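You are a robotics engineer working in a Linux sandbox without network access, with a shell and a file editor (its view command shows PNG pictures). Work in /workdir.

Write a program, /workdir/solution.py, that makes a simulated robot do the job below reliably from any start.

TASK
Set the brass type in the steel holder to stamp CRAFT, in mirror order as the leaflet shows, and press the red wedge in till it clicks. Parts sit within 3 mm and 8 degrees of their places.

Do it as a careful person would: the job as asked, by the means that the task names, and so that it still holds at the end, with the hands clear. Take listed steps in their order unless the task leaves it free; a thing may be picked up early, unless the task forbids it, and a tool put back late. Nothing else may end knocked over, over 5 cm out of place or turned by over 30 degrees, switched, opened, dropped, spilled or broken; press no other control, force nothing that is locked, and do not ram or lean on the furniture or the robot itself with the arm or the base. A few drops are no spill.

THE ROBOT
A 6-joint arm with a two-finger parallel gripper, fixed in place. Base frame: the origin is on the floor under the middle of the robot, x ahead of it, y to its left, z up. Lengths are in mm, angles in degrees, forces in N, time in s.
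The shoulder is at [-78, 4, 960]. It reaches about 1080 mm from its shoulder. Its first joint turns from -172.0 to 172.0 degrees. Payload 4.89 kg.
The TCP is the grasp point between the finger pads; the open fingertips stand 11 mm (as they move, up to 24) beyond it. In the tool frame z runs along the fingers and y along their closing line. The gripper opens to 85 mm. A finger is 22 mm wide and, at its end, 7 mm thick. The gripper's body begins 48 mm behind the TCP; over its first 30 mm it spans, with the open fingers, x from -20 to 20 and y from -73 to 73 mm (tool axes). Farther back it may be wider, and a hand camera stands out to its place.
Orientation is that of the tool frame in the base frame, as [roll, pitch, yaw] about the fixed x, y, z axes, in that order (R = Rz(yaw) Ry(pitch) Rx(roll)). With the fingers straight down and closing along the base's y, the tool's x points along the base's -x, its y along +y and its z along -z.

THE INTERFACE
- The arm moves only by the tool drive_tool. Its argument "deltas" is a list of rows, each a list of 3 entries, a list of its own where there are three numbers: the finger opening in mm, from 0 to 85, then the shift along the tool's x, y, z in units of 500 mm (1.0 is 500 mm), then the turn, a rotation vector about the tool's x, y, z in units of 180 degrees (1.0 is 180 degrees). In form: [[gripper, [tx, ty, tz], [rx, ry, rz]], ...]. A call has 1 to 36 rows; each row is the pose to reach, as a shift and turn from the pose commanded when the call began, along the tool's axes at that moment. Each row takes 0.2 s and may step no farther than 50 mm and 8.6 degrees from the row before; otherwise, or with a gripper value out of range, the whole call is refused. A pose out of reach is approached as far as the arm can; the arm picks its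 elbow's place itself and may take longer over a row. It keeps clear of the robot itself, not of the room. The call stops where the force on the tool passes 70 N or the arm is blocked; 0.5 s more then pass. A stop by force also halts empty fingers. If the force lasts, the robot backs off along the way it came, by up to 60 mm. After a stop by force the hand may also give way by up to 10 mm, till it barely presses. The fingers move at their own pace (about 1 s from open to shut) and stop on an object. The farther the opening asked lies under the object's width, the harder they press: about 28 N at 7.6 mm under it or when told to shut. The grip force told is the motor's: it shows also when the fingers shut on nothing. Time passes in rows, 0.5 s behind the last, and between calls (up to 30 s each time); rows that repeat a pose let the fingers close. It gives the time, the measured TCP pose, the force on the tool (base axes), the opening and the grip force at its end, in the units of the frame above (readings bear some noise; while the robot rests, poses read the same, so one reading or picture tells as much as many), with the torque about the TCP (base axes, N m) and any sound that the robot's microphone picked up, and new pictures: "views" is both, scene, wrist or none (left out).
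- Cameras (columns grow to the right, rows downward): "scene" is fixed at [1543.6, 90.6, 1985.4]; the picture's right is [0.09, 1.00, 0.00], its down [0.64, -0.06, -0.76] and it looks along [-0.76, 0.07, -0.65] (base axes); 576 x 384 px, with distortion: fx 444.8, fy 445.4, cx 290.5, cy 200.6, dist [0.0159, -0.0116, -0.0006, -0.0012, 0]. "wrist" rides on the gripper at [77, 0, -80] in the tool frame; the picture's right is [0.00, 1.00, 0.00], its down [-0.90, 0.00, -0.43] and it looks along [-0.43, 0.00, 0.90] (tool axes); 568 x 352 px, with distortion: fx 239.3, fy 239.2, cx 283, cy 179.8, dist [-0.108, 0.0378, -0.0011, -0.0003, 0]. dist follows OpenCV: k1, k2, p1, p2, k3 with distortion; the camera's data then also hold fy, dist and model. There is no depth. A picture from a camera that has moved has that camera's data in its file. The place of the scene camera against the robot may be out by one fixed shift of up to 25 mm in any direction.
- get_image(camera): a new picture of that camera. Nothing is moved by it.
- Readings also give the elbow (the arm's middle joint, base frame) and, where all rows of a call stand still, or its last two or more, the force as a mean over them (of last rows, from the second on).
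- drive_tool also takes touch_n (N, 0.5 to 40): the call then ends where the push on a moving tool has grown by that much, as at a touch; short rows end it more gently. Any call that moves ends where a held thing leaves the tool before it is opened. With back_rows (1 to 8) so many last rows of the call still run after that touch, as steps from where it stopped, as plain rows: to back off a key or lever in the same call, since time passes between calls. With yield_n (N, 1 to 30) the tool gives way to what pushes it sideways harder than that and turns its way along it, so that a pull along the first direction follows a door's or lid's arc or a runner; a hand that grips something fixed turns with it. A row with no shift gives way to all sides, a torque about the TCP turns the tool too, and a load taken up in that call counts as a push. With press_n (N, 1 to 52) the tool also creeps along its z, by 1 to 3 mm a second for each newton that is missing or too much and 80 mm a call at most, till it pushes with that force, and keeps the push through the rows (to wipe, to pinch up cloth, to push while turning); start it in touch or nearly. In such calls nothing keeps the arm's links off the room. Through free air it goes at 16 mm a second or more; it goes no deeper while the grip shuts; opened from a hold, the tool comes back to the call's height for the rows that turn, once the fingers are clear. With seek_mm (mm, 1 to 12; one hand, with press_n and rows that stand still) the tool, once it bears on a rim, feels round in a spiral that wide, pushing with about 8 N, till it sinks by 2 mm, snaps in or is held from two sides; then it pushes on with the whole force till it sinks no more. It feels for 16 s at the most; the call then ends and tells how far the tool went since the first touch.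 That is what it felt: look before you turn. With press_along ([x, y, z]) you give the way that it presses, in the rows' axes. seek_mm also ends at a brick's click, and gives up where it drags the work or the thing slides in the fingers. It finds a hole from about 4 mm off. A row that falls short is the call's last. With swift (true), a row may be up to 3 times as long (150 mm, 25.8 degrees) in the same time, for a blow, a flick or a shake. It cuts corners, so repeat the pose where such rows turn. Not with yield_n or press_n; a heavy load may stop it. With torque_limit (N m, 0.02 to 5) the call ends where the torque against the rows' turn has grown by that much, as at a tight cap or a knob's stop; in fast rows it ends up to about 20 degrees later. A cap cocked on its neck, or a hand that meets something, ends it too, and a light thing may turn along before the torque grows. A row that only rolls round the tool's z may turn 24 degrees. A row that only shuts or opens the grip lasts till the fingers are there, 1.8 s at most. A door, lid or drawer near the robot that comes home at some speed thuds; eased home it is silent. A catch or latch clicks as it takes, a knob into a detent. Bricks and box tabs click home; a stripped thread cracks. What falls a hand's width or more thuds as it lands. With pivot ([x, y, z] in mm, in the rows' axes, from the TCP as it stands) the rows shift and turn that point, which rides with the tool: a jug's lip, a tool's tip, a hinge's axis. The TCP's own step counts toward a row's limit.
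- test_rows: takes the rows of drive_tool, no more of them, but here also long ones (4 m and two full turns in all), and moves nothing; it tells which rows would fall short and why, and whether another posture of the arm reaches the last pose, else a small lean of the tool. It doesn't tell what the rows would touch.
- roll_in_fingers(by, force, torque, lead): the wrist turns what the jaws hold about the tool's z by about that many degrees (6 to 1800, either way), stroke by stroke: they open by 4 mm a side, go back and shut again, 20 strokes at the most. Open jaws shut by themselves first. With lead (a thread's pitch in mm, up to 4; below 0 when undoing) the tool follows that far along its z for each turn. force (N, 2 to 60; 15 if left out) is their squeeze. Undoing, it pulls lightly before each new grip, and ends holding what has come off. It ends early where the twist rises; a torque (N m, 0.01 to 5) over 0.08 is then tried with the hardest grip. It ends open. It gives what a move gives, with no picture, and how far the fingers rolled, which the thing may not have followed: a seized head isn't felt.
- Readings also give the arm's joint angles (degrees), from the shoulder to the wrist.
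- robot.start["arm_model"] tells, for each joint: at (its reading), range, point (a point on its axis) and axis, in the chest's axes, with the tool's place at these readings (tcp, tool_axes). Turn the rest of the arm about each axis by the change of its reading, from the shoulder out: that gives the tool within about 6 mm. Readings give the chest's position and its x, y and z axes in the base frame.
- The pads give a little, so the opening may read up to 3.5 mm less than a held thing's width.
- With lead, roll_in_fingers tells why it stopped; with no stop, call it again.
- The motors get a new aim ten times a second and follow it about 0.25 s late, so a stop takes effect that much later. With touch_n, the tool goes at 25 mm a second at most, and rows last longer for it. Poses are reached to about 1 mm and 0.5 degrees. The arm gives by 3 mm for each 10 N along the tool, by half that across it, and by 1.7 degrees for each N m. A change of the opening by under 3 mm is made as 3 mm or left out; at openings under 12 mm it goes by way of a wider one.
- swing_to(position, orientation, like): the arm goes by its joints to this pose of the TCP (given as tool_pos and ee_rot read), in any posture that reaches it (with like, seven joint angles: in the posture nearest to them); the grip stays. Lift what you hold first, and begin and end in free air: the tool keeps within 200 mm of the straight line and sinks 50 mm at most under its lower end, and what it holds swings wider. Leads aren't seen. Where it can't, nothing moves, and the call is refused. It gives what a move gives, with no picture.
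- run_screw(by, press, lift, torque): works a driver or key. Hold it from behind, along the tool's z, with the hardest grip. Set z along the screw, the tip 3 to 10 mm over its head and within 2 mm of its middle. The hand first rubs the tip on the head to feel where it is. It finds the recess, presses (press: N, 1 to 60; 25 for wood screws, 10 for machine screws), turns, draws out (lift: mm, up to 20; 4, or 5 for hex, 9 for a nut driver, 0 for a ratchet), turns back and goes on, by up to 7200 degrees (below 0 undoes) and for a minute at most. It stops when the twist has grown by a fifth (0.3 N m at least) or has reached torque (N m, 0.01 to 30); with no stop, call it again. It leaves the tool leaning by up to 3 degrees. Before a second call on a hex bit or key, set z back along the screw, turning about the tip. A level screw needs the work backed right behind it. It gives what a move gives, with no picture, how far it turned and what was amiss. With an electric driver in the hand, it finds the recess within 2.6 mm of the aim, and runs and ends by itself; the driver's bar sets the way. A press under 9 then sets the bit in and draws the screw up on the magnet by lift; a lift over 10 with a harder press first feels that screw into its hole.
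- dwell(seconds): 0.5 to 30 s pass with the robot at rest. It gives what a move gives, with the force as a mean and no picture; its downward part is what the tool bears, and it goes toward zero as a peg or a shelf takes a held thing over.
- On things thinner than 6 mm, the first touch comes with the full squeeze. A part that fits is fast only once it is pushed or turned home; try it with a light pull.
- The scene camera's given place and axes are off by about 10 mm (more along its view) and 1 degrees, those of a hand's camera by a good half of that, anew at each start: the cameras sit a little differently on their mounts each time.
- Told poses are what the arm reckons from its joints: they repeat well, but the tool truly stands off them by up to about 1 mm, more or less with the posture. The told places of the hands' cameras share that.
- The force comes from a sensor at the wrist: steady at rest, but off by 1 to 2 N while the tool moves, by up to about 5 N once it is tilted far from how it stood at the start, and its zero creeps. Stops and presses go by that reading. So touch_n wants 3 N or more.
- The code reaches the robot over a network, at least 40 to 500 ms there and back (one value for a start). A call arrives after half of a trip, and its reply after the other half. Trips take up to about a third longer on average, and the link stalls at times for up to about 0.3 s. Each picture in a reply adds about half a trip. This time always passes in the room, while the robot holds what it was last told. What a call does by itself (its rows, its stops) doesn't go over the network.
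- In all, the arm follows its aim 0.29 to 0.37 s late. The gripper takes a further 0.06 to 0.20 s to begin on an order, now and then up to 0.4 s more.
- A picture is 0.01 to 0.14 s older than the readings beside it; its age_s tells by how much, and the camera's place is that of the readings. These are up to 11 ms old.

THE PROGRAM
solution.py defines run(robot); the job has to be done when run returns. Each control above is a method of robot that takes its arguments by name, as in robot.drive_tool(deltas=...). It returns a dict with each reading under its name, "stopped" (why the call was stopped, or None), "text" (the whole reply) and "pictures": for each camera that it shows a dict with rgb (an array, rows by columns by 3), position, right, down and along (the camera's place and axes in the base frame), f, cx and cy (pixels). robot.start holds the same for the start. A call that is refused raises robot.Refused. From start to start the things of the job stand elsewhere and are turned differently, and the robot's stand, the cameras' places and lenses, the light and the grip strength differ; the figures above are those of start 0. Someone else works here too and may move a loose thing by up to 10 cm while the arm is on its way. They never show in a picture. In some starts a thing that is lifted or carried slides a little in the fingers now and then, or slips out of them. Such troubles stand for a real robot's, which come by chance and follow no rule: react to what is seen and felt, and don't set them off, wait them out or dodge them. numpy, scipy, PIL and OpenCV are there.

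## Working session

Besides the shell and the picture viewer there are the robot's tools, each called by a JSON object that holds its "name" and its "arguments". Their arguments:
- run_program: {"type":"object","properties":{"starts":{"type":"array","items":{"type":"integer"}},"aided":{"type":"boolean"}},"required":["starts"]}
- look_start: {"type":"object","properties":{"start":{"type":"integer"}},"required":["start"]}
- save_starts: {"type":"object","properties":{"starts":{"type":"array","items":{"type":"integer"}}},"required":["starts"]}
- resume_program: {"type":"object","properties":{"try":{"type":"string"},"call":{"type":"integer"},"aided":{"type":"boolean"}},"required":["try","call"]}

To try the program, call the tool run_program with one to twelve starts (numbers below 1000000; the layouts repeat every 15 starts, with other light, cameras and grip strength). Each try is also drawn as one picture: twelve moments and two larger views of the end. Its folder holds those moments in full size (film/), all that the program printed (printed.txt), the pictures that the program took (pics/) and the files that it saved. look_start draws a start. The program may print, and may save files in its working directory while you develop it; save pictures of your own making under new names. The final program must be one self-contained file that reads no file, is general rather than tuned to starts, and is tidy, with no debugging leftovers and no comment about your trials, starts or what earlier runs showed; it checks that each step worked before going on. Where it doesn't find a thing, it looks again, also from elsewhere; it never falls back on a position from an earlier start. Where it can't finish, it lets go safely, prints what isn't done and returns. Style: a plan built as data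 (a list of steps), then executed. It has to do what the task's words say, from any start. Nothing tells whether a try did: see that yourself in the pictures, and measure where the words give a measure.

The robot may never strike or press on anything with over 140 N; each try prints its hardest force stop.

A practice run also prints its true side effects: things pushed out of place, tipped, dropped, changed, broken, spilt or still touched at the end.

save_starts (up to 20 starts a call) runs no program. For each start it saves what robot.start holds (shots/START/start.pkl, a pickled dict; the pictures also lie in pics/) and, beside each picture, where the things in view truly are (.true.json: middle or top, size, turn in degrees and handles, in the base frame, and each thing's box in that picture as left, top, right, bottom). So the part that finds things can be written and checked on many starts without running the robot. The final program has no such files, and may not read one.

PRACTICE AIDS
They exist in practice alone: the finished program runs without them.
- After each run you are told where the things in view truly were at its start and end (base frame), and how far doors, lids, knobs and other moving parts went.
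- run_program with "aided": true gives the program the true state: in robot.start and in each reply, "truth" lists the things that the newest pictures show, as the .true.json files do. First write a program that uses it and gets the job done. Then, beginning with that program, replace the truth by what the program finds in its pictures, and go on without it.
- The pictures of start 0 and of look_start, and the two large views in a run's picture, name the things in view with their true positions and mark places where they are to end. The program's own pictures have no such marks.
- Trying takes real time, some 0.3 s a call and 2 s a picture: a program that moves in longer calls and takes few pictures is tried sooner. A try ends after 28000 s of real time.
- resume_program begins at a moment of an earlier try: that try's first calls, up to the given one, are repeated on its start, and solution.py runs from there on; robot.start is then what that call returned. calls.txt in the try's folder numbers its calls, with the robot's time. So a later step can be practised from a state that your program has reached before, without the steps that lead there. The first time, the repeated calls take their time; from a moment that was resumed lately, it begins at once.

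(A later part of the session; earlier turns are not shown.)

{"name": "run_program", "arguments": {"starts": [300,301,302,303,304,305,306,307,308,309,310,311], "aided": false}}

```text
start 300: the program ran to its end; ended at 647 s after 329 calls; force stops 0; side effects: none; picture: runs/039_start300/film.png
truly, at the start (base frame, mm): type holder middle [551.0, 744.0, 752.0], turned -71.0 degrees; letter c type middle [367.0, 589.0, 752.0], turned -153.0 degrees; letter r type middle [268.0, 589.0, 752.0], turned -178.0 degrees; letter a type middle [336.0, 688.0, 752.0], turned 26.0 degrees; letter f type middle [448.0, 625.0, 752.0], turned -33.0 degrees; letter t type middle [373.0, 852.0, 752.0], turned 147.0 degrees; locking wedge middle [393.0, 784.0, 748.0], turned 153.0 degrees
truly, at the end (base frame, mm): type holder middle [550.0, 744.0, 752.0], turned -71.0 degrees; letter c type middle [564.0, 703.0, 766.0], turned -71.0 degrees; letter r type middle [558.0, 720.0, 766.0], turned -71.0 degrees; letter a type middle [552.0, 739.0, 766.0], turned -71.0 degrees; letter f type middle [546.0, 755.0, 766.0], turned -71.0 degrees; letter t type middle [541.0, 769.0, 766.0], turned -71.0 degrees; locking wedge middle [536.0, 785.0, 769.0], turned -71.0 degrees; leaflet middle [476.0, 1014.0, 873.0], turned 7.0 degrees; letter j type middle [268.0, 815.0, 762.0], turned 0.0 degrees; type board middle [245.0, 740.0, 747.0], turned 0.0 degrees; cracked strap middle [744.0, 964.0, 746.0], turned 8.0 degrees; letter g type middle [222.0, 765.0, 762.0], turned -180.0 degrees; letter e type middle [222.0, 715.0, 762.0], turned 0.0 degrees; scrap tray middle [850.0, 960.0, 752.0], turned 0.0 degrees
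CRAFT is set and the wedge has clicked.

start 301: the program ran to its end; ended at 682 s after 352 calls; force stops 0; side effects: none; picture: runs/039_start301/film.png
truly, at the start (base frame, mm): type holder middle [268.0, 764.0, 752.0], turned 5.0 degrees; letter c type middle [152.0, 883.0, 752.0], turned 84.0 degrees; letter r type middle [218.0, 903.0, 752.0], turned -148.0 degrees; letter a type middle [197.0, 618.0, 752.0], turned 144.0 degrees; letter f type middle [69.0, 568.0, 752.0], turned -31.0 degrees; letter t type middle [242.0, 667.0, 752.0], turned 176.0 degrees; locking wedge middle [366.0, 656.0, 748.0], turned -142.0 degrees
truly, at the end (base frame, mm): type holder middle [269.0, 764.0, 752.0], turned 5.0 degrees; letter c type middle [312.0, 768.0, 766.0], turned 5.0 degrees; letter r type middle [294.0, 766.0, 766.0], turned 5.0 degrees; letter a type middle [274.0, 765.0, 766.0], turned 5.0 degrees; letter f type middle [257.0, 763.0, 766.0], turned 5.0 degrees; letter t type middle [243.0, 762.0, 766.0], turned 5.0 degrees; locking wedge middle [226.0, 760.0, 769.0], turned -175.0 degrees; letter j type middle [118.0, 815.0, 762.0], turned 0.0 degrees; type board middle [95.0, 740.0, 747.0], turned 0.0 degrees; letter g type middle [72.0, 765.0, 762.0], turned -180.0 degrees; letter e type middle [72.0, 715.0, 762.0], turned 0.0 degrees; leaflet middle [239.0, 1049.0, 873.0], turned 0.0 degrees; cracked strap middle [594.0, 964.0, 746.0], turned 8.0 degrees
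CRAFT is set and the wedge has clicked.

start 302: the program ran to its end; ended at 1202 s after 556 calls; force stops 0; side effects: none; picture: runs/039_start302/film.png
truly, at the start (base frame, mm): type holder middle [792.0, -264.0, 752.0], turned -178.0 degrees; letter c type middle [832.0, -66.0, 752.0], turned 157.0 degrees; letter r type middle [909.0, -259.0, 752.0], turned 72.0 degrees; letter a type middle [905.0, -392.0, 752.0], turned -123.0 degrees; letter f type middle [977.0, -85.0, 752.0], turned 14.0 degrees; letter t type middle [666.0, -236.0, 752.0], turned 142.0 degrees; locking wedge middle [875.0, -341.0, 748.0], turned 11.0 degrees; letter e type middle [815.0, -122.0, 762.0], turned -90.0 degrees
truly, at the end (base frame, mm): type holder middle [792.0, -264.0, 752.0], turned -179.0 degrees; letter c type middle [749.0, -266.0, 766.0], turned -179.0 degrees; letter r type middle [767.0, -265.0, 766.0], turned -179.0 degrees; letter a type middle [787.0, -265.0, 766.0], turned -179.0 degrees; letter t type middle [666.0, -236.0, 752.0], turned 142.0 degrees; locking wedge middle [846.0, -342.0, 755.0], turned 60.0 degrees; type board middle [840.0, -145.0, 747.0], turned -90.0 degrees; letter j type middle [915.0, -168.0, 762.0], turned -90.0 degrees; letter e type middle [815.0, -122.0, 762.0], turned -90.0 degrees; letter g type middle [865.0, -122.0, 762.0], turned 90.0 degrees; leaflet middle [1070.0, -327.0, 873.0], turned -90.0 degrees
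Could not set F: the fingers can't get at F.
Could not set F: the fingers can't get at F.
Could not set F: the fingers can't get at F.
Could not set F: the fingers can't get at F.
Could not set F: the fingers can't get at F.
Could not set F: the fingers can't get at F.
Could not set F: the fingers can't get at F.
Could not set F: the fingers can't get at F.
Could not set F: the fingers can't get at F.
Could not set F: the fingers can't get at F.
Could not set F: the fingers can't get at F.
Could not set F: the fingers can't get at F.
Could not set F: the fingers can't get at F.
Could not set F: the fingers can't get at F.
Could not set F: the fingers can't get at F.
Could not set F: the fingers can't get at F.
Could not set F: the fingers can't get at F.
Could not set F: the fingers can't get at F.
Could not set F: the fingers can't get at F.
Could not set F: the fingers can't get at F.
Could not set F: the fingers can't get at F.
Could not set F: the fingers can't get at F.
Could not set F: the fingers can't get at F.
Could not set F: the fingers can't get at F.
Could not set F: the fingers can't get at F.
Could not set F: the fingers can't get at F.
Could not set F: the fingers can't get at F.
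Could not set F: the fingers can't get at F.
Could not set F: the fingers can't get at F.
Could not set F: the fingers can't get at F.
Not done: set F; set T; put the wedge in; press the wedge till it clicks; look the work over.

start 303: the program ran to its end; ended at 2286 s after 1013 calls; force stops 0; side effects: ty wedge on the floor; picture: runs/039_start303/film.png
truly, at the start (base frame, mm): type holder middle [348.0, 737.0, 752.0], turned 128.0 degrees; letter c type middle [186.0, 566.0, 752.0], turned -47.0 degrees; letter r type middle [233.0, 597.0, 752.0], turned 7.0 degrees; letter a type middle [482.0, 758.0, 752.0], turned 64.0 degrees; letter f type middle [414.0, 609.0, 752.0], turned 60.0 degrees; letter t type middle [499.0, 673.0, 752.0], turned 131.0 degrees; locking wedge middle [312.0, 610.0, 748.0], turned 54.0 degrees; letter e type middle [172.0, 715.0, 762.0], turned 0.0 degrees; letter g type middle [172.0, 765.0, 762.0], turned -180.0 degrees; type board middle [195.0, 740.0, 747.0], turned 0.0 degrees; letter j type middle [218.0, 815.0, 762.0], turned 0.0 degrees
truly, at the end (base frame, mm): type holder middle [348.0, 737.0, 752.0], turned 128.0 degrees; letter c type middle [186.0, 566.0, 752.0], turned -47.0 degrees; letter r type middle [233.0, 597.0, 752.0], turned 7.0 degrees; letter a type middle [482.0, 758.0, 752.0], turned 64.0 degrees; letter f type middle [414.0, 609.0, 752.0], turned 60.0 degrees; letter t type middle [499.0, 673.0, 752.0], turned 131.0 degrees; locking wedge middle [560.0, 479.0, 8.0], turned 152.0 degrees; letter j type middle [218.0, 815.0, 762.0], turned 0.0 degrees; type board middle [195.0, 740.0, 747.0], turned 0.0 degrees; letter g type middle [172.0, 765.0, 762.0], turned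 -180.0 degrees; letter e type middle [172.0, 715.0, 762.0], turned 0.0 degrees; leaflet middle [401.0, 980.0, 873.0], turned -1.0 degrees; cracked strap middle [694.0, 964.0, 746.0], turned 8.0 degrees
t of the fingers.
Could not feel which end of the slot takes the wedge: wedge slipped out of the fingers.
Could not feel which end of the slot takes the wedge: wedge is not to be seen.
Could not feel which end of the slot takes the wedge: wedge is not to be seen.
Could not feel which end of the slot takes the wedge: wedge is not to be seen.
Could not feel which end of the slot takes the wedge: wedge is not to be seen.
Could not feel which end of the slot takes the wedge: wedge is not to be seen.
Could not feel which end of the slot takes the wedge: wedge is not to be seen.
Could not feel which end of the slot takes the wedge: wedge is not to be seen.
Could not feel which end of the slot takes the wedge: wedge is not to be seen.
Could not feel which end of the slot takes the wedge: wedge is not to be seen.
Could not feel which end of the slot takes the wedge: wedge is not to be seen.
Could not feel which end of the slot takes the wedge: wedge is not to be seen.
Could not feel which end of the slot takes the wedge: wedge is not to be seen.
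Could not feel which end of the slot takes the wedge: wedge is not to be seen.
Could not feel which end of the slot takes the wedge: wedge is not to be seen.
Could not feel which end of the slot takes the wedge: wedge is not to be seen.
Could not feel which end of the slot takes the wedge: wedge is not to be seen.
Could not feel which end of the slot takes the wedge: wedge is not to be seen.
Could not feel which end of the slot takes the wedge: wedge is not to be seen.
Could not feel which end of the slot takes the wedge: wedge is not to be seen.
Could not feel which end of the slot takes the wedge: wedge is not to be seen.
Could not feel which end of the slot takes the wedge: wedge is not to be seen.
Could not feel which end of the slot takes the wedge: wedge is not to be seen.
Could not feel which end of the slot takes the wedge: wedge is not to be seen.
Could not feel which end of the slot takes the wedge: wedge is not to be seen.
Could not feel which end of the slot takes the wedge: wedge is not to be seen.
Could not feel which end of the slot takes the wedge: wedge is not to be seen.
Could not feel which end of the slot takes the wedge: wedge is not to be seen.
Could not feel which end of the slot takes the wedge: wedge is not to be seen.
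Not done: feel which end of the slot takes the wedge; stand the wedge aside; set C; set R; set A; set F; set T; put the wedge in; press the wedge till it clicks; look the work over.

start 304: the program ran to its end; ended at 889 s after 397 calls; force stops 0; side effects: none; picture: runs/039_start304/film.png
truly, at the start (base frame, mm): type holder middle [367.0, 844.0, 752.0], turned 102.0 degrees; letter c type middle [468.0, 811.0, 752.0], turned -126.0 degrees; letter r type middle [188.0, 635.0, 752.0], turned -126.0 degrees; letter a type middle [332.0, 741.0, 752.0], turned 28.0 degrees; letter f type middle [371.0, 636.0, 752.0], turned -153.0 degrees; letter t type middle [275.0, 804.0, 752.0], turned 97.0 degrees; locking wedge middle [400.0, 706.0, 748.0], turned -90.0 degrees; letter e type middle [172.0, 765.0, 762.0], turned 0.0 degrees; letter g type middle [172.0, 815.0, 762.0], turned -180.0 degrees; type board middle [195.0, 790.0, 747.0], turned 0.0 degrees
truly, at the end (base frame, mm): type holder middle [367.0, 844.0, 752.0], turned 102.0 degrees; letter c type middle [358.0, 887.0, 766.0], turned 102.0 degrees; letter r type middle [361.0, 869.0, 766.0], turned 102.0 degrees; letter a type middle [366.0, 849.0, 766.0], turned 102.0 degrees; letter f type middle [369.0, 833.0, 766.0], turned 102.0 degrees; letter t type middle [373.0, 819.0, 766.0], turned 102.0 degrees; locking wedge middle [376.0, 802.0, 769.0], turned 102.0 degrees; letter j type middle [218.0, 865.0, 762.0], turned 0.0 degrees; type board middle [195.0, 790.0, 747.0], turned 0.0 degrees; letter g type middle [172.0, 815.0, 762.0], turned -180.0 degrees; letter e type middle [172.0, 765.0, 762.0], turned 0.0 degrees; leaflet middle [390.0, 1053.0, 873.0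], turned -5.0 degrees; cracked strap middle [694.0, 1014.0, 746.0], turned 8.0 degrees
CRAFT is set and the wedge has clicked.

start 305: the program ran to its end; ended at 672 s after 368 calls; force stops 0; side effects: none; picture: runs/039_start305/film.png
truly, at the start (base frame, mm): type holder middle [862.0, -250.0, 752.0], turned 86.0 degrees; letter c type middle [932.0, -361.0, 752.0], turned 118.0 degrees; letter r type middle [781.0, -358.0, 752.0], turned -22.0 degrees; letter a type middle [662.0, -225.0, 752.0], turned 11.0 degrees; letter f type middle [941.0, -21.0, 752.0], turned 148.0 degrees; letter t type middle [740.0, -300.0, 752.0], turned -127.0 degrees; locking wedge middle [746.0, -233.0, 748.0], turned -89.0 degrees
truly, at the end (base frame, mm): type holder middle [861.0, -250.0, 752.0], turned 86.0 degrees; letter c type middle [864.0, -207.0, 766.0], turned 86.0 degrees; letter r type middle [863.0, -225.0, 766.0], turned 86.0 degrees; letter a type middle [862.0, -245.0, 766.0], turned 86.0 degrees; letter f type middle [860.0, -262.0, 766.0], turned 86.0 degrees; letter t type middle [859.0, -276.0, 766.0], turned 86.0 degrees; locking wedge middle [858.0, -293.0, 769.0], turned 85.0 degrees; letter j type middle [915.0, -118.0, 762.0], turned -90.0 degrees; type board middle [840.0, -95.0, 747.0], turned -90.0 degrees; leaflet middle [1075.0, -259.0, 873.0], turned -88.0 degrees; letter g type middle [865.0, -72.0, 762.0], turned 90.0 degrees; letter e type middle [815.0, -72.0, 762.0], turned -90.0 degrees
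CRAFT is set and the wedge has clicked.

start 306: the program ran to its end; ended at 762 s after 393 calls; force stops 0; side effects: none; picture: runs/039_start306/film.png
truly, at the start (base frame, mm): type holder middle [385.0, 774.0, 752.0], turned -169.0 degrees; letter c type middle [269.0, 710.0, 752.0], turned -73.0 degrees; letter r type middle [357.0, 666.0, 752.0], turned -132.0 degrees; letter a type middle [139.0, 868.0, 752.0], turned -10.0 degrees; letter f type middle [405.0, 691.0, 752.0], turned 94.0 degrees; letter t type middle [304.0, 615.0, 752.0], turned -165.0 degrees; locking wedge middle [541.0, 694.0, 748.0], turned 63.0 degrees
truly, at the end (base frame, mm): type holder middle [384.0, 774.0, 752.0], turned -169.0 degrees; letter c type middle [342.0, 765.0, 766.0], turned -169.0 degrees; letter r type middle [360.0, 769.0, 766.0], turned -169.0 degrees; letter a type middle [379.0, 773.0, 766.0], turned -169.0 degrees; letter f type middle [396.0, 775.0, 766.0], turned -169.0 degrees; letter t type middle [410.0, 778.0, 766.0], turned -169.0 degrees; locking wedge middle [427.0, 782.0, 769.0], turned -169.0 degrees; letter j type middle [218.0, 815.0, 762.0], turned 0.0 degrees; leaflet middle [385.0, 1003.0, 873.0], turned -5.0 degrees; type board middle [195.0, 740.0, 747.0], turned 0.0 degrees; letter g type middle [172.0, 765.0, 762.0], turned 180.0 degrees; letter e type middle [172.0, 715.0, 762.0], turned 0.0 degrees; cracked strap middle [694.0, 964.0, 746.0], turned 8.0 degrees; scrap tray middle [800.0, 960.0, 752.0], turned 0.0 degrees
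CRAFT is set and the wedge has clicked.

start 307: the program ran to its end; ended at 760 s after 412 calls; force stops 0; side effects: none; picture: runs/039_start307/film.png
truly, at the start (base frame, mm): type holder middle [896.0, -369.0, 752.0], turned 66.0 degrees; letter c type middle [709.0, -249.0, 752.0], turned -143.0 degrees; letter r type middle [818.0, -14.0, 752.0], turned -151.0 degrees; letter a type middle [964.0, -121.0, 752.0], turned 102.0 degrees; letter f type middle [714.0, -201.0, 752.0], turned 154.0 degrees; letter t type middle [879.0, -204.0, 752.0], turned 166.0 degrees; locking wedge middle [817.0, -193.0, 748.0], turned -8.0 degrees
truly, at the end (base frame, mm): type holder middle [896.0, -369.0, 752.0], turned 67.0 degrees; letter c type middle [913.0, -329.0, 766.0], turned 67.0 degrees; letter r type middle [906.0, -346.0, 766.0], turned 67.0 degrees; letter a type middle [898.0, -364.0, 766.0], turned 67.0 degrees; letter f type middle [891.0, -379.0, 766.0], turned 67.0 degrees; letter t type middle [885.0, -393.0, 766.0], turned 67.0 degrees; locking wedge middle [879.0, -408.0, 769.0], turned -113.0 degrees; leaflet middle [1144.0, -274.0, 873.0], turned -87.0 degrees; cracked strap middle [1064.0, -594.0, 746.0], turned -82.0 degrees; type board middle [840.0, -95.0, 747.0], turned -90.0 degrees; scrap tray middle [1060.0, -700.0, 752.0], turned -90.0 degrees
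CRAFT is set and the wedge has clicked.

start 308: the program ran to its end; ended at 760 s after 342 calls; force stops 0; side effects: none; picture: runs/039_start308/film.png
truly, at the start (base frame, mm): type holder middle [876.0, -365.0, 752.0], turned -121.0 degrees; letter c type middle [918.0, -244.0, 752.0], turned -34.0 degrees; letter r type middle [673.0, -84.0, 752.0], turned 92.0 degrees; letter a type middle [692.0, -142.0, 752.0], turned -93.0 degrees; letter f type middle [777.0, -333.0, 752.0], turned -74.0 degrees; letter t type middle [667.0, -265.0, 752.0], turned -117.0 degrees; locking wedge middle [834.0, -235.0, 748.0], turned -63.0 degrees; letter e type middle [815.0, -72.0, 762.0], turned -90.0 degrees; type board middle [840.0, -95.0, 747.0], turned -90.0 degrees
truly, at the end (base frame, mm): type holder middle [877.0, -365.0, 752.0], turned -122.0 degrees; letter c type middle [854.0, -402.0, 766.0], turned -122.0 degrees; letter r type middle [864.0, -387.0, 766.0], turned -122.0 degrees; letter a type middle [874.0, -370.0, 766.0], turned -122.0 degrees; letter f type middle [883.0, -355.0, 766.0], turned -122.0 degrees; letter t type middle [891.0, -343.0, 766.0], turned -122.0 degrees; locking wedge middle [899.0, -328.0, 769.0], turned -121.0 degrees; leaflet middle [1117.0, -257.0, 873.0], turned -105.0 degrees; letter j type middle [915.0, -118.0, 762.0], turned -90.0 degrees; type board middle [840.0, -95.0, 747.0], turned -90.0 degrees; letter g type middle [865.0, -72.0, 762.0], turned 90.0 degrees; letter e type middle [815.0, -72.0, 762.0], turned -90.0 degrees; cracked strap middle [1064.0, -594.0, 746.0], turned -82.0 degrees; scrap tray middle [1060.0, -700.0, 752.0], turned -90.0 degrees
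CRAFT is set and the wedge has clicked.

start 309: the program ran to its end; ended at 721 s after 396 calls; force stops 0; side effects: none; picture: runs/039_start309/film.png
truly, at the start (base frame, mm): type holder middle [875.0, -337.0, 752.0], turned -91.0 degrees; letter c type middle [851.0, -234.0, 752.0], turned -92.0 degrees; letter r type middle [703.0, -82.0, 752.0], turned -72.0 degrees; letter a type middle [790.0, -411.0, 752.0], turned -177.0 degrees; letter f type middle [684.0, -269.0, 752.0], turned 28.0 degrees; letter t type middle [787.0, -272.0, 752.0], turned 39.0 degrees; locking wedge middle [703.0, -187.0, 748.0], turned -2.0 degrees; letter e type middle [815.0, -72.0, 762.0], turned -90.0 degrees
truly, at the end (base frame, mm): type holder middle [876.0, -338.0, 752.0], turned -91.0 degrees; letter c type middle [875.0, -381.0, 766.0], turned -91.0 degrees; letter r type middle [875.0, -363.0, 766.0], turned -91.0 degrees; letter a type middle [875.0, -343.0, 766.0], turned -91.0 degrees; letter f type middle [876.0, -326.0, 766.0], turned -91.0 degrees; letter t type middle [876.0, -312.0, 766.0], turned -91.0 degrees; locking wedge middle [877.0, -294.0, 769.0], turned 89.0 degrees; letter j type middle [915.0, -118.0, 762.0], turned -90.0 degrees; leaflet middle [1103.0, -247.0, 873.0], turned -92.0 degrees; type board middle [840.0, -95.0, 747.0], turned -90.0 degrees; letter g type middle [865.0, -72.0, 762.0], turned 90.0 degrees; letter e type middle [815.0, -72.0, 762.0], turned -90.0 degrees; cracked strap middle [1064.0, -594.0, 746.0], turned -82.0 degrees; scrap tray middle [1060.0, -700.0, 752.0], turned -90.0 degrees
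CRAFT is set and the wedge has clicked.

start 310: the program ran to its end; ended at 791 s after 385 calls; force stops 0; side effects: none; picture: runs/039_start310/film.png
truly, at the start (base frame, mm): type holder middle [410.0, 785.0, 752.0], turned -89.0 degrees; letter c type middle [213.0, 587.0, 752.0], turned 75.0 degrees; letter r type middle [524.0, 655.0, 752.0], turned 29.0 degrees; letter a type middle [383.0, 616.0, 752.0], turned -56.0 degrees; letter f type middle [229.0, 904.0, 752.0], turned 81.0 degrees; letter t type middle [331.0, 772.0, 752.0], turned 21.0 degrees; locking wedge middle [306.0, 574.0, 748.0], turned 32.0 degrees; letter e type middle [222.0, 715.0, 762.0], turned 0.0 degrees
truly, at the end (base frame, mm): type holder middle [410.0, 784.0, 752.0], turned -89.0 degrees; letter c type middle [411.0, 741.0, 766.0], turned -89.0 degrees; letter r type middle [410.0, 760.0, 766.0], turned -89.0 degrees; letter a type middle [410.0, 779.0, 766.0], turned -89.0 degrees; letter f type middle [410.0, 796.0, 766.0], turned -89.0 degrees; letter t type middle [409.0, 811.0, 766.0], turned -89.0 degrees; locking wedge middle [409.0, 828.0, 769.0], turned 91.0 degrees; letter j type middle [268.0, 815.0, 762.0], turned 0.0 degrees; type board middle [245.0, 740.0, 747.0], turned 0.0 degrees; letter g type middle [222.0, 765.0, 762.0], turned -180.0 degrees; letter e type middle [222.0, 715.0, 762.0], turned 0.0 degrees; leaflet middle [416.0, 1047.0, 873.0], turned -4.0 degrees; cracked strap middle [744.0, 964.0, 746.0], turned 8.0 degrees
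CRAFT is set and the wedge has clicked.

start 311: the program ran to its end; ended at 2351 s after 1130 calls; force stops 0; side effects: none; picture: runs/039_start311/film.png
truly, at the start (base frame, mm): type holder middle [419.0, 825.0, 752.0], turned -11.0 degrees; letter c type middle [432.0, 897.0, 752.0], turned 120.0 degrees; letter r type middle [422.0, 635.0, 752.0], turned -176.0 degrees; letter a type middle [218.0, 912.0, 752.0], turned 71.0 degrees; letter f type middle [367.0, 737.0, 752.0], turned -129.0 degrees; letter t type middle [355.0, 667.0, 752.0], turned -93.0 degrees; locking wedge middle [460.0, 715.0, 748.0], turned -139.0 degrees
truly, at the end (base frame, mm): type holder middle [419.0, 825.0, 752.0], turned -11.0 degrees; letter c type middle [461.0, 817.0, 766.0], turned -10.0 degrees; letter r type middle [443.0, 820.0, 766.0], turned -10.0 degrees; letter a type middle [218.0, 912.0, 752.0], turned 71.0 degrees; letter f type middle [367.0, 737.0, 752.0], turned -129.0 degrees; letter t type middle [355.0, 667.0, 752.0], turned -93.0 degrees; locking wedge middle [449.0, 709.0, 755.0], turned -30.0 degrees; letter j type middle [257.0, 867.0, 762.0], turned -4.0 degrees; type board middle [230.0, 793.0, 747.0], turned -4.0 degrees; letter g type middle [208.0, 820.0, 762.0], turned 176.0 degrees; letter e type middle [205.0, 770.0, 762.0], turned -4.0 degrees; leaflet middle [444.0, 1066.0, 873.0], turned -5.0 degrees; cracked strap middle [744.0, 1014.0, 746.0], turned 8.0 degrees
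Could not feel which end of the slot takes the wedge: wedge slipped out of the fingers.
Could not set A: there is no clear way.
Could not set A: there is no clear way.
Could not set A: there is no clear way.
Could not set A: there is no clear way.
Could not set A: there is no clear way.
Could not set A: there is no clear way.
Could not set A: there is no clear way.
Could not set A: there is no clear way.
Could not set A: there is no clear way.
Could not set A: there is no clear way.
Could not set A: there is no clear way.
Could not set A: there is no clear way.
Could not set A: there is no clear way.
Could not set A: there is no clear way.
Could not set A: there is no clear way.
Could not set A: there is no clear way.
Could not set A: there is no clear way.
Could not set A: there is no clear way.
Could not set A: there is no clear way.
Could not set A: there is no clear way.
Could not set A: there is no clear way.
Could not set A: there is no clear way.
Could not set A: there is no clear way.
Could not set A: there is no clear way.
Could not set A: there is no clear way.
Could not set A: there is no clear way.
Could not set A: there is no clear way.
Could not set A: there is no clear way.
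Could not set A: there is no clear way.
Not done: set A; set F; set T; put the wedge in; press the wedge till it clicks; look the work over.
```

View /workdir/runs/039_start302/film.png

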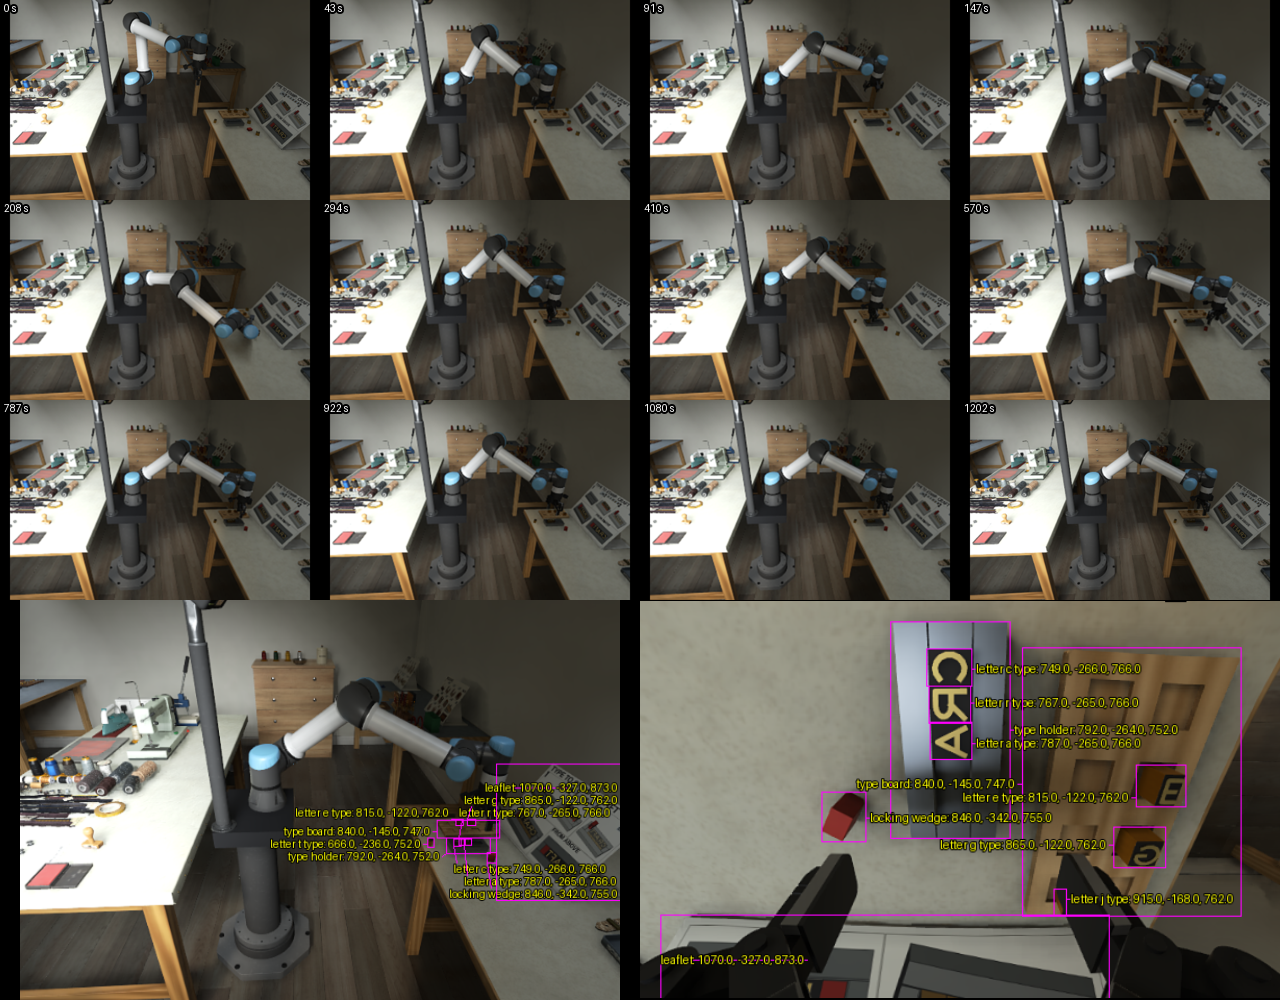

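```bash
cd /workdir; ls runs/039_start302 runs/039_start302/pics | head -12; ls runs/039_start302/pics | wc -l; for s in 302 303 311; do uniq -c runs/039_start$s/printed.txt | cut -c1-120 | head -5; done; cat runs/039_start302/pics/$(ls runs/039_start302/pics | grep json | sed -n 20p)
```

```text
runs/039_start302:
calls.txt
film
film.png
pics
printed.txt
solution.py

runs/039_start302/pics:
000_scene.json
000_scene.png
000_wrist.json
346
     30 Could not set F: the fingers can't get at F.
      1 Not done: set F; set T; put the wedge in; press the wedge till it clicks; look the work over.
      2 Could not feel which end of the slot takes the wedge: wedge slipped out of the fingers.
     28 Could not feel which end of the slot takes the wedge: wedge is not to be seen.
      1 Not done: feel which end of the slot takes the wedge; stand the wedge aside; set C; set R; set A; set F; set T; 
      1 Could not feel which end of the slot takes the wedge: wedge slipped out of the fingers.
     29 Could not set A: there is no clear way.
      1 Not done: set A; set F; set T; put the wedge in; press the wedge till it clicks; look the work over.
{"position": [803.8, -28.5, 910.6], "right": [0.7641, 0.6452, 0.0046], "down": [0.6146, -0.73, 0.299], "along": [0.1963, -0.2256, -0.9542], "f": 239.3, "cx": 283.0, "cy": 179.8, "fy": 239.2, "dist": [-0.108, 0.0378, -0.0011, -0.0003, 0], "model": "radial", "age_s": 0.05}
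```

```bash
cd /workdir && ls runs | tail -15 && wc -l dev/*.py && cat runs/039_start302/printed.txt | head -20
```

```text
038_start239
038_start242
038_start243
039_start300
039_start301
039_start302
039_start303
039_start304
039_start305
039_start306
039_start307
039_start308
039_start309
039_start310
039_start311
   325 dev/10_base.py
   195 dev/20_letters.py
    85 dev/30_holder.py
   169 dev/30_parts.py
   141 dev/40_relief.py
   120 dev/50_pilot.py
   297 dev/51_eye.py
   217 dev/52_hand.py
   328 dev/53_job.py
   103 dev/appendix.py
    47 dev/collect.py
     7 dev/ed.py
    17 dev/exp_hook.py
    70 dev/exp_probe.py
    66 dev/exp_wedge.py
    67 dev/exp_wedge2.py
    15 dev/fake.py
  1803 dev/final_a.py
  1877 dev/final_b.py
    59 dev/inject.py
    65 dev/learn.py
    25 dev/load.py
    16 dev/look_holder.py
    57 dev/mini.py
    13 dev/mont.py
    30 dev/resume.py
    36 dev/strokes.py
    14 dev/t_chart.py
     9 dev/t_col.py
    40 dev/t_col2.py
    32 dev/t_exam.py
    21 dev/t_far.py
    13 dev/t_fp.py
    18 dev/t_glare.py
    19 dev/t_hand.py
    14 dev/t_hold.py
    10 dev/t_holder.py
    14 dev/t_inh2.py
    16 dev/t_inhand.py
    21 dev/t_let.py
    17 dev/t_let2.py
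    20 dev/t_lower.py
    22 dev/t_lying.py
     7 dev/t_out.py
    24 dev/t_parts.py
     8 dev/t_rel2.py
    14 dev/t_relief.py
    18 dev/t_slide.py
    22 dev/t_slide2.py
    23 dev/t_sv.py
    19 dev/t_sv2.py
    11 dev/t_v.py
     5 dev/t_z.py
    18 dev/v0.py
  6719 total
Could not set F: the fingers can't get at F.
Could not set F: the fingers can't get at F.
Could not set F: the fingers can't get at F.
Could not set F: the fingers can't get at F.
Could not set F: the fingers can't get at F.
Could not set F: the fingers can't get at F.
Could not set F: the fingers can't get at F.
Could not set F: the fingers can't get at F.
Could not set F: the fingers can't get at F.
Could not set F: the fingers can't get at F.
Could not set F: the fingers can't get at F.
Could not set F: the fingers can't get at F.
Could not set F: the fingers can't get at F.
Could not set F: the fingers can't get at F.
Could not set F: the fingers can't get at F.
Could not set F: the fingers can't get at F.
Could not set F: the fingers can't get at F.
Could not set F: the fingers can't get at F.
Could not set F: the fingers can't get at F.
Could not set F: the fingers can't get at F.
```

```bash
cd /workdir && cat dev/53_job.py
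```

```text
# ---------------------------------------------------------------- the job

END = SLOT_LENGTH / 2 - 8.2     # how far from the slot's middle the wedge stands at an end
SHOULDER = (SLOT_LENGTH + HOLDER[0]) / 4    # the middle of the top beyond the slot's end
RUN_UP = 6.0                    # a letter goes in this far short of its place and is slid home


def seat(letter):
    """Where along the slot the middle of a letter belongs."""
    before = WORD[:WORD.index(letter)]
    return SLOT_LENGTH / 2 - sum(TYPE_WIDTH[other] for other in before) - TYPE_WIDTH[letter] / 2


class Job:
    """The steps of the plan. Each raises Trouble unless it has seen or felt that it worked."""

    def __init__(self, robot):
        self.arm = Arm(robot)
        self.pilot = Pilot(self.arm)
        self.eye = Eye(robot, self.pilot)
        self.hand = Hand(self.pilot, self.eye)
        self.done = set()
        self.locked = False

    @property
    def bench(self):
        return self.pilot.bench

    def in_slot(self, part, x, lift=0.0):
        """The pose of a part that stands in the slot at x, or so far above its floor."""
        return self.bench.holder @ shift(x, 0, part.size[2] / 2 - SLOT_DEPTH + lift)

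    def slot_place(self, part, pose):
        """Where the part's foot is: along the slot, across it, and above its floor."""
        x, y, _ = place(inverse(self.bench.holder), pose[:3, 3])
        return np.array([x, y, part.foot(pose) - self.bench.holder[2, 3] + SLOT_DEPTH])

    def to_floor(self):
        """How far the held part is above the slot's floor."""
        return self.slot_place(self.pilot.held, self.pilot.load)[2]

    def survey(self):
        self.eye.survey()

    def find_catch(self):
        """Only one end of the slot has the catch for the wedge. It does not show, but the wedge stands higher on it."""
        wedge, pilot = self.bench.parts[WEDGE], self.pilot
        self.hand.fetch(wedge, [self.in_slot(wedge, side * END, 6) for side in (1, -1)])
        steps = []
        for side in (1, -1):
            self.lower(side * (END - 7))
            floor, along = self.arm.pose[2, 3], side * self.bench.holder[:3, 0]
            pilot.go(shift(z=2.5) @ self.arm.aim)
            if not pilot.feel(16 * along, 3.0, 0.6):
                raise Trouble("the wedge did not meet the slot's end")
            pilot.go(shift(*(-0.3 * along)) @ self.arm.aim)
            if not pilot.feel(-5 * UP, 3.0, 0.5):
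                raise Trouble("the wedge did not meet the slot's floor")
            steps.append(self.arm.pose[2, 3] - floor)
            pilot.go(shift(*(-2 * along)) @ self.arm.aim)
            pilot.approach(pilot.raised(self.arm.aim, 14))
        if not (0.7 < max(steps) < 2.0 and abs(min(steps)) < 0.5):
            raise Trouble("the two ends of the slot could not be told apart")
        if steps[0] > steps[1]:
            self.bench.holder = self.bench.holder @ turn(z=180)

    def put_by(self):
        if part := self.pilot.held:
            self.hand.set_aside(self.hand.fitting(part, [self.in_slot(part, 0, 30)]))

    def set_letter(self, letter):
        part, pilot = self.bench.parts[letter], self.pilot
        self.clear_slot(part)
        self.hand.fetch(part, [self.in_slot(part, seat(letter) - RUN_UP, 8)])
        self.lower(seat(letter) - RUN_UP)
        pilot.go(shift(z=1.0) @ self.arm.aim)
        for force in (3.0, 5.5):    # rubbing on the slot's side can pass for the first touch
            short = seat(letter) - self.slot_place(part, pilot.load)[0]
            if short > 2 and not pilot.feel((short + 7) * self.bench.holder[:3, 0], force, 0.6):
                raise Trouble(f"{letter} did not meet what it is to stand against")
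        pilot.feel(-4 * UP, 3.0, 0.6)
        self.hand.release()
        self.bench.seated.append(part)
        self.check_row(self.eye.snap())

    def put_wedge(self):
        wedge, last = self.bench.parts[WEDGE], self.bench.parts[WORD[-1]]
        self.clear_slot(wedge)
        self.hand.fetch(wedge, [self.in_slot(wedge, x, 16) for x in (-END, -SHOULDER)])
        self.gauge()
        self.arm.sounds.clear()
        row_end = self.slot_place(last, last.pose)[0] - last.size[0] / 2
        self.lower((row_end - SLOT_LENGTH / 2) / 2 - 0.9, True)
        self.hand.release()
        self.bench.seated.append(wedge)
        self.check_row()

    def press_wedge(self):
        pilot = self.pilot
        for force in (30.0, 40.0):
            self.hover(lambda: pilot.raised(self.pressing_pose(), 40))
            pose = self.pressing_pose()
            pilot.travel(pilot.raised(pose, 30))
            pilot.approach(shift(z=7) @ pose)
            pilot.settle(shift(z=7) @ pose)
            self.arm.slide(-(10 + 0.4 * force) * UP, 1.5, touch_n=force)
            self.locked = any(word in sound for sound in self.arm.sounds for word in ("snap", "click"))
            pilot.rise(40)
            if self.locked:
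                return
            self.check_row()
        raise Trouble("the wedge did not click")

    def pressing_pose(self):
        """The shut fingertips on the middle of the wedge's head."""
        wedge = self.bench.parts[WEDGE]
        head = self.in_slot(wedge, -END) @ shift(z=wedge.size[2] / 2)
        options = []
        for yaw, lean in itertools.product(range(0, 360, 90), LEANS):
            pose = head @ hanging(yaw, lean) @ shift(PAD * np.sign(lean), 0, -fingertip(0))
            options.append((0.3 * abs(lean) + (yaw != 180) + self.pilot.cost(shift(z=4) @ pose, 0, wedge), pose))
        cost, pose = min(options, key=lambda option: option[0])
        if cost == np.inf:
            raise Trouble("the wedge is out of reach")
        return pose

    def gauge(self):
        """Touches the held part down on the holder's top, to learn how deep it sits in the fingers."""
        pilot, part = self.pilot, self.pilot.held
        self.hover(lambda: pilot.raised(self.in_slot(part, -END) @ pilot.grasp.pose, 42))
        pilot.approach(self.in_slot(part, -SHOULDER, SLOT_DEPTH + 7) @ pilot.grasp.pose)
        if not pilot.feel(-14 * UP, 3.0, 0.6):
            raise Trouble(f"{part.name} did not meet the holder's top")
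        higher = SLOT_DEPTH - self.to_floor()
        pilot.grasp = replace(pilot.grasp, pose=shift(z=-higher) @ pilot.grasp.pose)
        pilot.rise(20)

    def lower(self, x, tight=False):
        """Lowers the held part to the floor of the slot, at x; where it lands on something, a little beside."""
        pilot, part = self.pilot, self.pilot.held
        for miss in ((0, 0), (0, 0.9), (0, -0.9), (1.2, 0), (0, 1.8), (0, -1.8)):
            self.hand.check_hold(self.hover(lambda: pilot.raised(self.in_slot(part, x) @ pilot.grasp.pose, 42)))
            goal = self.in_slot(part, x, SLOT_DEPTH + 3) @ shift(*miss) @ pilot.grasp.pose
            pilot.go(pilot.raised(goal, 14))
            pilot.settle(pilot.raised(goal, 14))
            touched = pilot.feel(goal[:3, 3] - self.arm.pose[:3, 3], 4.0, 2.5)
            if not touched:
                pilot.settle(goal)
                touched = pilot.feel(-11 * UP, 4.0, 1.2) or pilot.feel(-9 * UP, 3.0, 0.6)
            if tight and 3 < self.to_floor() < SLOT_DEPTH + 1:    # from here its taper guides it
                pilot.feel(-(self.to_floor() + 3) * UP, 9.0, 0.8)
            height = self.to_floor()
            if touched and height < SLOT_DEPTH / 2:
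                return
            pilot.approach(pilot.raised(self.arm.aim, 14))
            if height > SLOT_DEPTH + 5:
                break
        raise Trouble(f"{part.name} does not go into the slot")

    def hover(self, where):
        """Takes the shut hand to a place over the holder, and makes sure that it is there. Returns the picture."""
        stayed = False
        for _ in range(3):
            self.pilot.travel(where(), 0)
            view = self.eye.snap()
            if self.eye.confirm_holder(view) or stayed:
                return view
            stayed = self.eye.holder_stayed()
        raise Trouble("the holder does not stay put")

    def clear_slot(self, coming):
        """Takes out whatever has got into the free part of the slot, from the wedge's end on."""
        for part in sorted(self.bench.loose(), key=lambda part: self.slot_place(part, part.pose)[0]):
            if part is not coming and self.bench.on_holder(part.pose[:3, 3]):
                self.take_off(part)

    def uncover_row(self):
        """Takes away a dropped part that has come to lie on the holder, where it may hide the letters."""
        for part in sorted(self.bench.loose(), key=lambda part: part.foot(part.pose)):
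            if not part.sure and norm((part.pose - self.bench.holder)[:2, 3]) < 100:
                self.eye.locate(part)
                if self.slot_place(part, part.pose)[2] > SLOT_DEPTH / 2:
                    self.take_off(part)

    def take_off(self, part):
        self.hand.fetch(part, [self.in_slot(part, 0, 30)])
        self.put_by()

    def check_row(self, view=None):
        if astray := self.review(view):
            raise Trouble(f"{astray[0].name} is not in its place")

    def review(self, view=None):
        """The first part that doesn't stand where it was set, and all after it. They are to be set anew."""
        bench, faults = self.bench, None
        for distance in (150, 170, 190):
            view = view or self.eye.look(bench.holder[:3, 3], heading(bench.holder[:3, 0]), 0, distance, 8, 105)
            if view and (self.eye.confirm_holder(view) or self.eye.holder_stayed()):
                faults = [k for k, part in enumerate(bench.seated) if not self.stands(part, view)]
                if not faults:
                    return []
            view = None
        if faults is None:
            raise Trouble("the row is not to be seen")
        astray = bench.seated[faults[0]:]
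        if not self.locked:
            del bench.seated[faults[0]:]
            self.done -= {step for step in PLAN if step.part in [part.name for part in astray]}
            for part in astray:
                part.sure = False
        return astray

    def stands(self, part, view):
        expected = self.in_slot(part, -END, 0.6) if part.name == WEDGE else self.in_slot(part, seat(part.name))
        pose = self.eye.refit(part, view, expected)
        if pose is not None:
            error = inverse(expected) @ pose
            if norm(error[:3, 3]) < 2.5 and norm(rotvec(error)) < 6:
                part.pose = pose
                return True
        return False

    def recover(self):
        """After a step has failed: gets the hand empty and clear, and looks the holder and the row over."""
        if self.bench is None or self.bench.holder is None:
            return
        self.withdraw()
        self.put_by()
        self.eye.locate_holder()
        self.draw_in()
        if self.bench.seated:
            self.uncover_row()
            self.review()

    def draw_in(self):
        """Where the holder has been moved out of easy reach, hooks the shut fingers in its slot and draws it nearer."""
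        pilot, wedge = self.pilot, self.bench.parts[WEDGE]
        for _ in range(6):
            outward = bearing(self.arm.outward(self.bench.holder[:3, 3])[0])
            ends = [shift(*2 * outward) @ self.in_slot(wedge, side * END, 6) for side in (1, -1)]
            easy = any(abs(grasp.lean) < 10 and all(self.arm.reaches(end @ grasp.pose) for end in ends)
                       for grasp in setting_grasps(wedge))
            if easy or not (hooks := self.hooks(outward)):
                return
            _, pose, way = min(hooks, key=lambda hook: hook[0])
            pilot.travel(pilot.raised(pose, 40), 0)
            pilot.approach(pose)
            stop = self.arm.slide(8 * way - 5 * UP, 2, touch_n=30.0) or self.arm.slide(24 * way, 2, touch_n=30.0)
            self.arm.slide(5 * UP - 6 * way, 2)
            pilot.rise(40)
            self.bench.move_holder(shift(*22 * way) @ self.bench.holder)
            self.eye.locate_holder()
            pilot.check(stop)

    def hooks(self, outward):
        """The ways to draw the holder along one of its axes: the cost, the pose of the hand, and the direction."""
        holder, hooks = self.bench.holder, []
        row_end = SLOT_LENGTH / 2 - sum(part.size[0] for part in self.bench.seated)
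        for angle, yaw, lean in itertools.product(range(0, 360, 90), (0, 180), (0, 8, 15, 22, 30, 36)):
            way, x = holder[:3, :3] @ bearing(angle), min(33 * bearing(angle)[0], row_end - 15)
            heel = np.abs(bearing(angle)) @ (PAD, 7, 0) * np.sin(np.radians(lean))
            depth = (SLOT_DEPTH - 1.5 - heel) / np.cos(np.radians(lean))
            pose = holder @ shift(x) @ turn(*-lean * bearing(angle - 90)) @ hanging(yaw) @ shift(z=depth - fingertip(0))
            cost = 0.25 * lean + 12 * way @ outward + self.pilot.cost(shift(z=SLOT_DEPTH + 3) @ pose, 0, None)
            if way @ outward < -0.4 and x > 14 - SLOT_LENGTH / 2 and cost < np.inf:
                hooks.append((cost, pose, way))
        return hooks

    def withdraw(self):
        lift = self.bench.height + 110 - self.arm.aim[2, 3]
        self.arm.follow(self.arm.line(self.arm.aim, self.pilot.raised(self.arm.aim, lift), 8))
        self.pilot.go(self.arm.within_reach(self.arm.aim, 25))
        self.pilot.check()

    def let_go(self):
        """Where the job is given up: sets down what is still held, right where it is."""
        if self.pilot.held:
            self.pilot.feel((self.bench.height - self.arm.aim[2, 3]) * UP, 4.0, 2.5)
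            self.hand.release()
        if self.bench:
            self.withdraw()


@dataclass(frozen=True)
class Step:
    says: str
    action: object
    arguments: tuple = ()
    part: str = None


PLAN = [
    Step("find the type, the wedge and the holder", Job.survey),
    Step("feel which end of the slot takes the wedge", Job.find_catch),
    Step("stand the wedge aside", Job.put_by),
    *[Step(f"set {letter}", Job.set_letter, (letter,), letter) for letter in WORD],
    Step("put the wedge in", Job.put_wedge, (), WEDGE),
    Step("press the wedge till it clicks", Job.press_wedge, (), WEDGE),
    Step("look the work over", Job.check_row),
]
TROUBLES = 30


def attempt(robot, says, action, *arguments):
    """Runs an action. Returns whether it worked, and says why not. A fit to a useless picture raises ValueError."""
    try:
        action(*arguments)
    except (Trouble, robot.Refused, ValueError) as trouble:
        print(f"Could not {says}: {trouble}.")
        return False
    return True


def run(robot):
    job, troubles = Job(robot), 0
    while troubles < TROUBLES and (steps := [step for step in PLAN if step not in job.done]):
        if attempt(robot, steps[0].says, steps[0].action, job, *steps[0].arguments):
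            job.done.add(steps[0])
        else:
            troubles += 1
            if not any(attempt(robot, "free the hand", job.recover) for _ in range(3)) and job.pilot.held:
                break
    undone = [step.says for step in PLAN if step not in job.done]
    if undone:
        attempt(robot, "let go", job.let_go)
    print("Not done: " + "; ".join(undone) + "." if undone else f"{WORD} is set and the wedge has clicked.")
```

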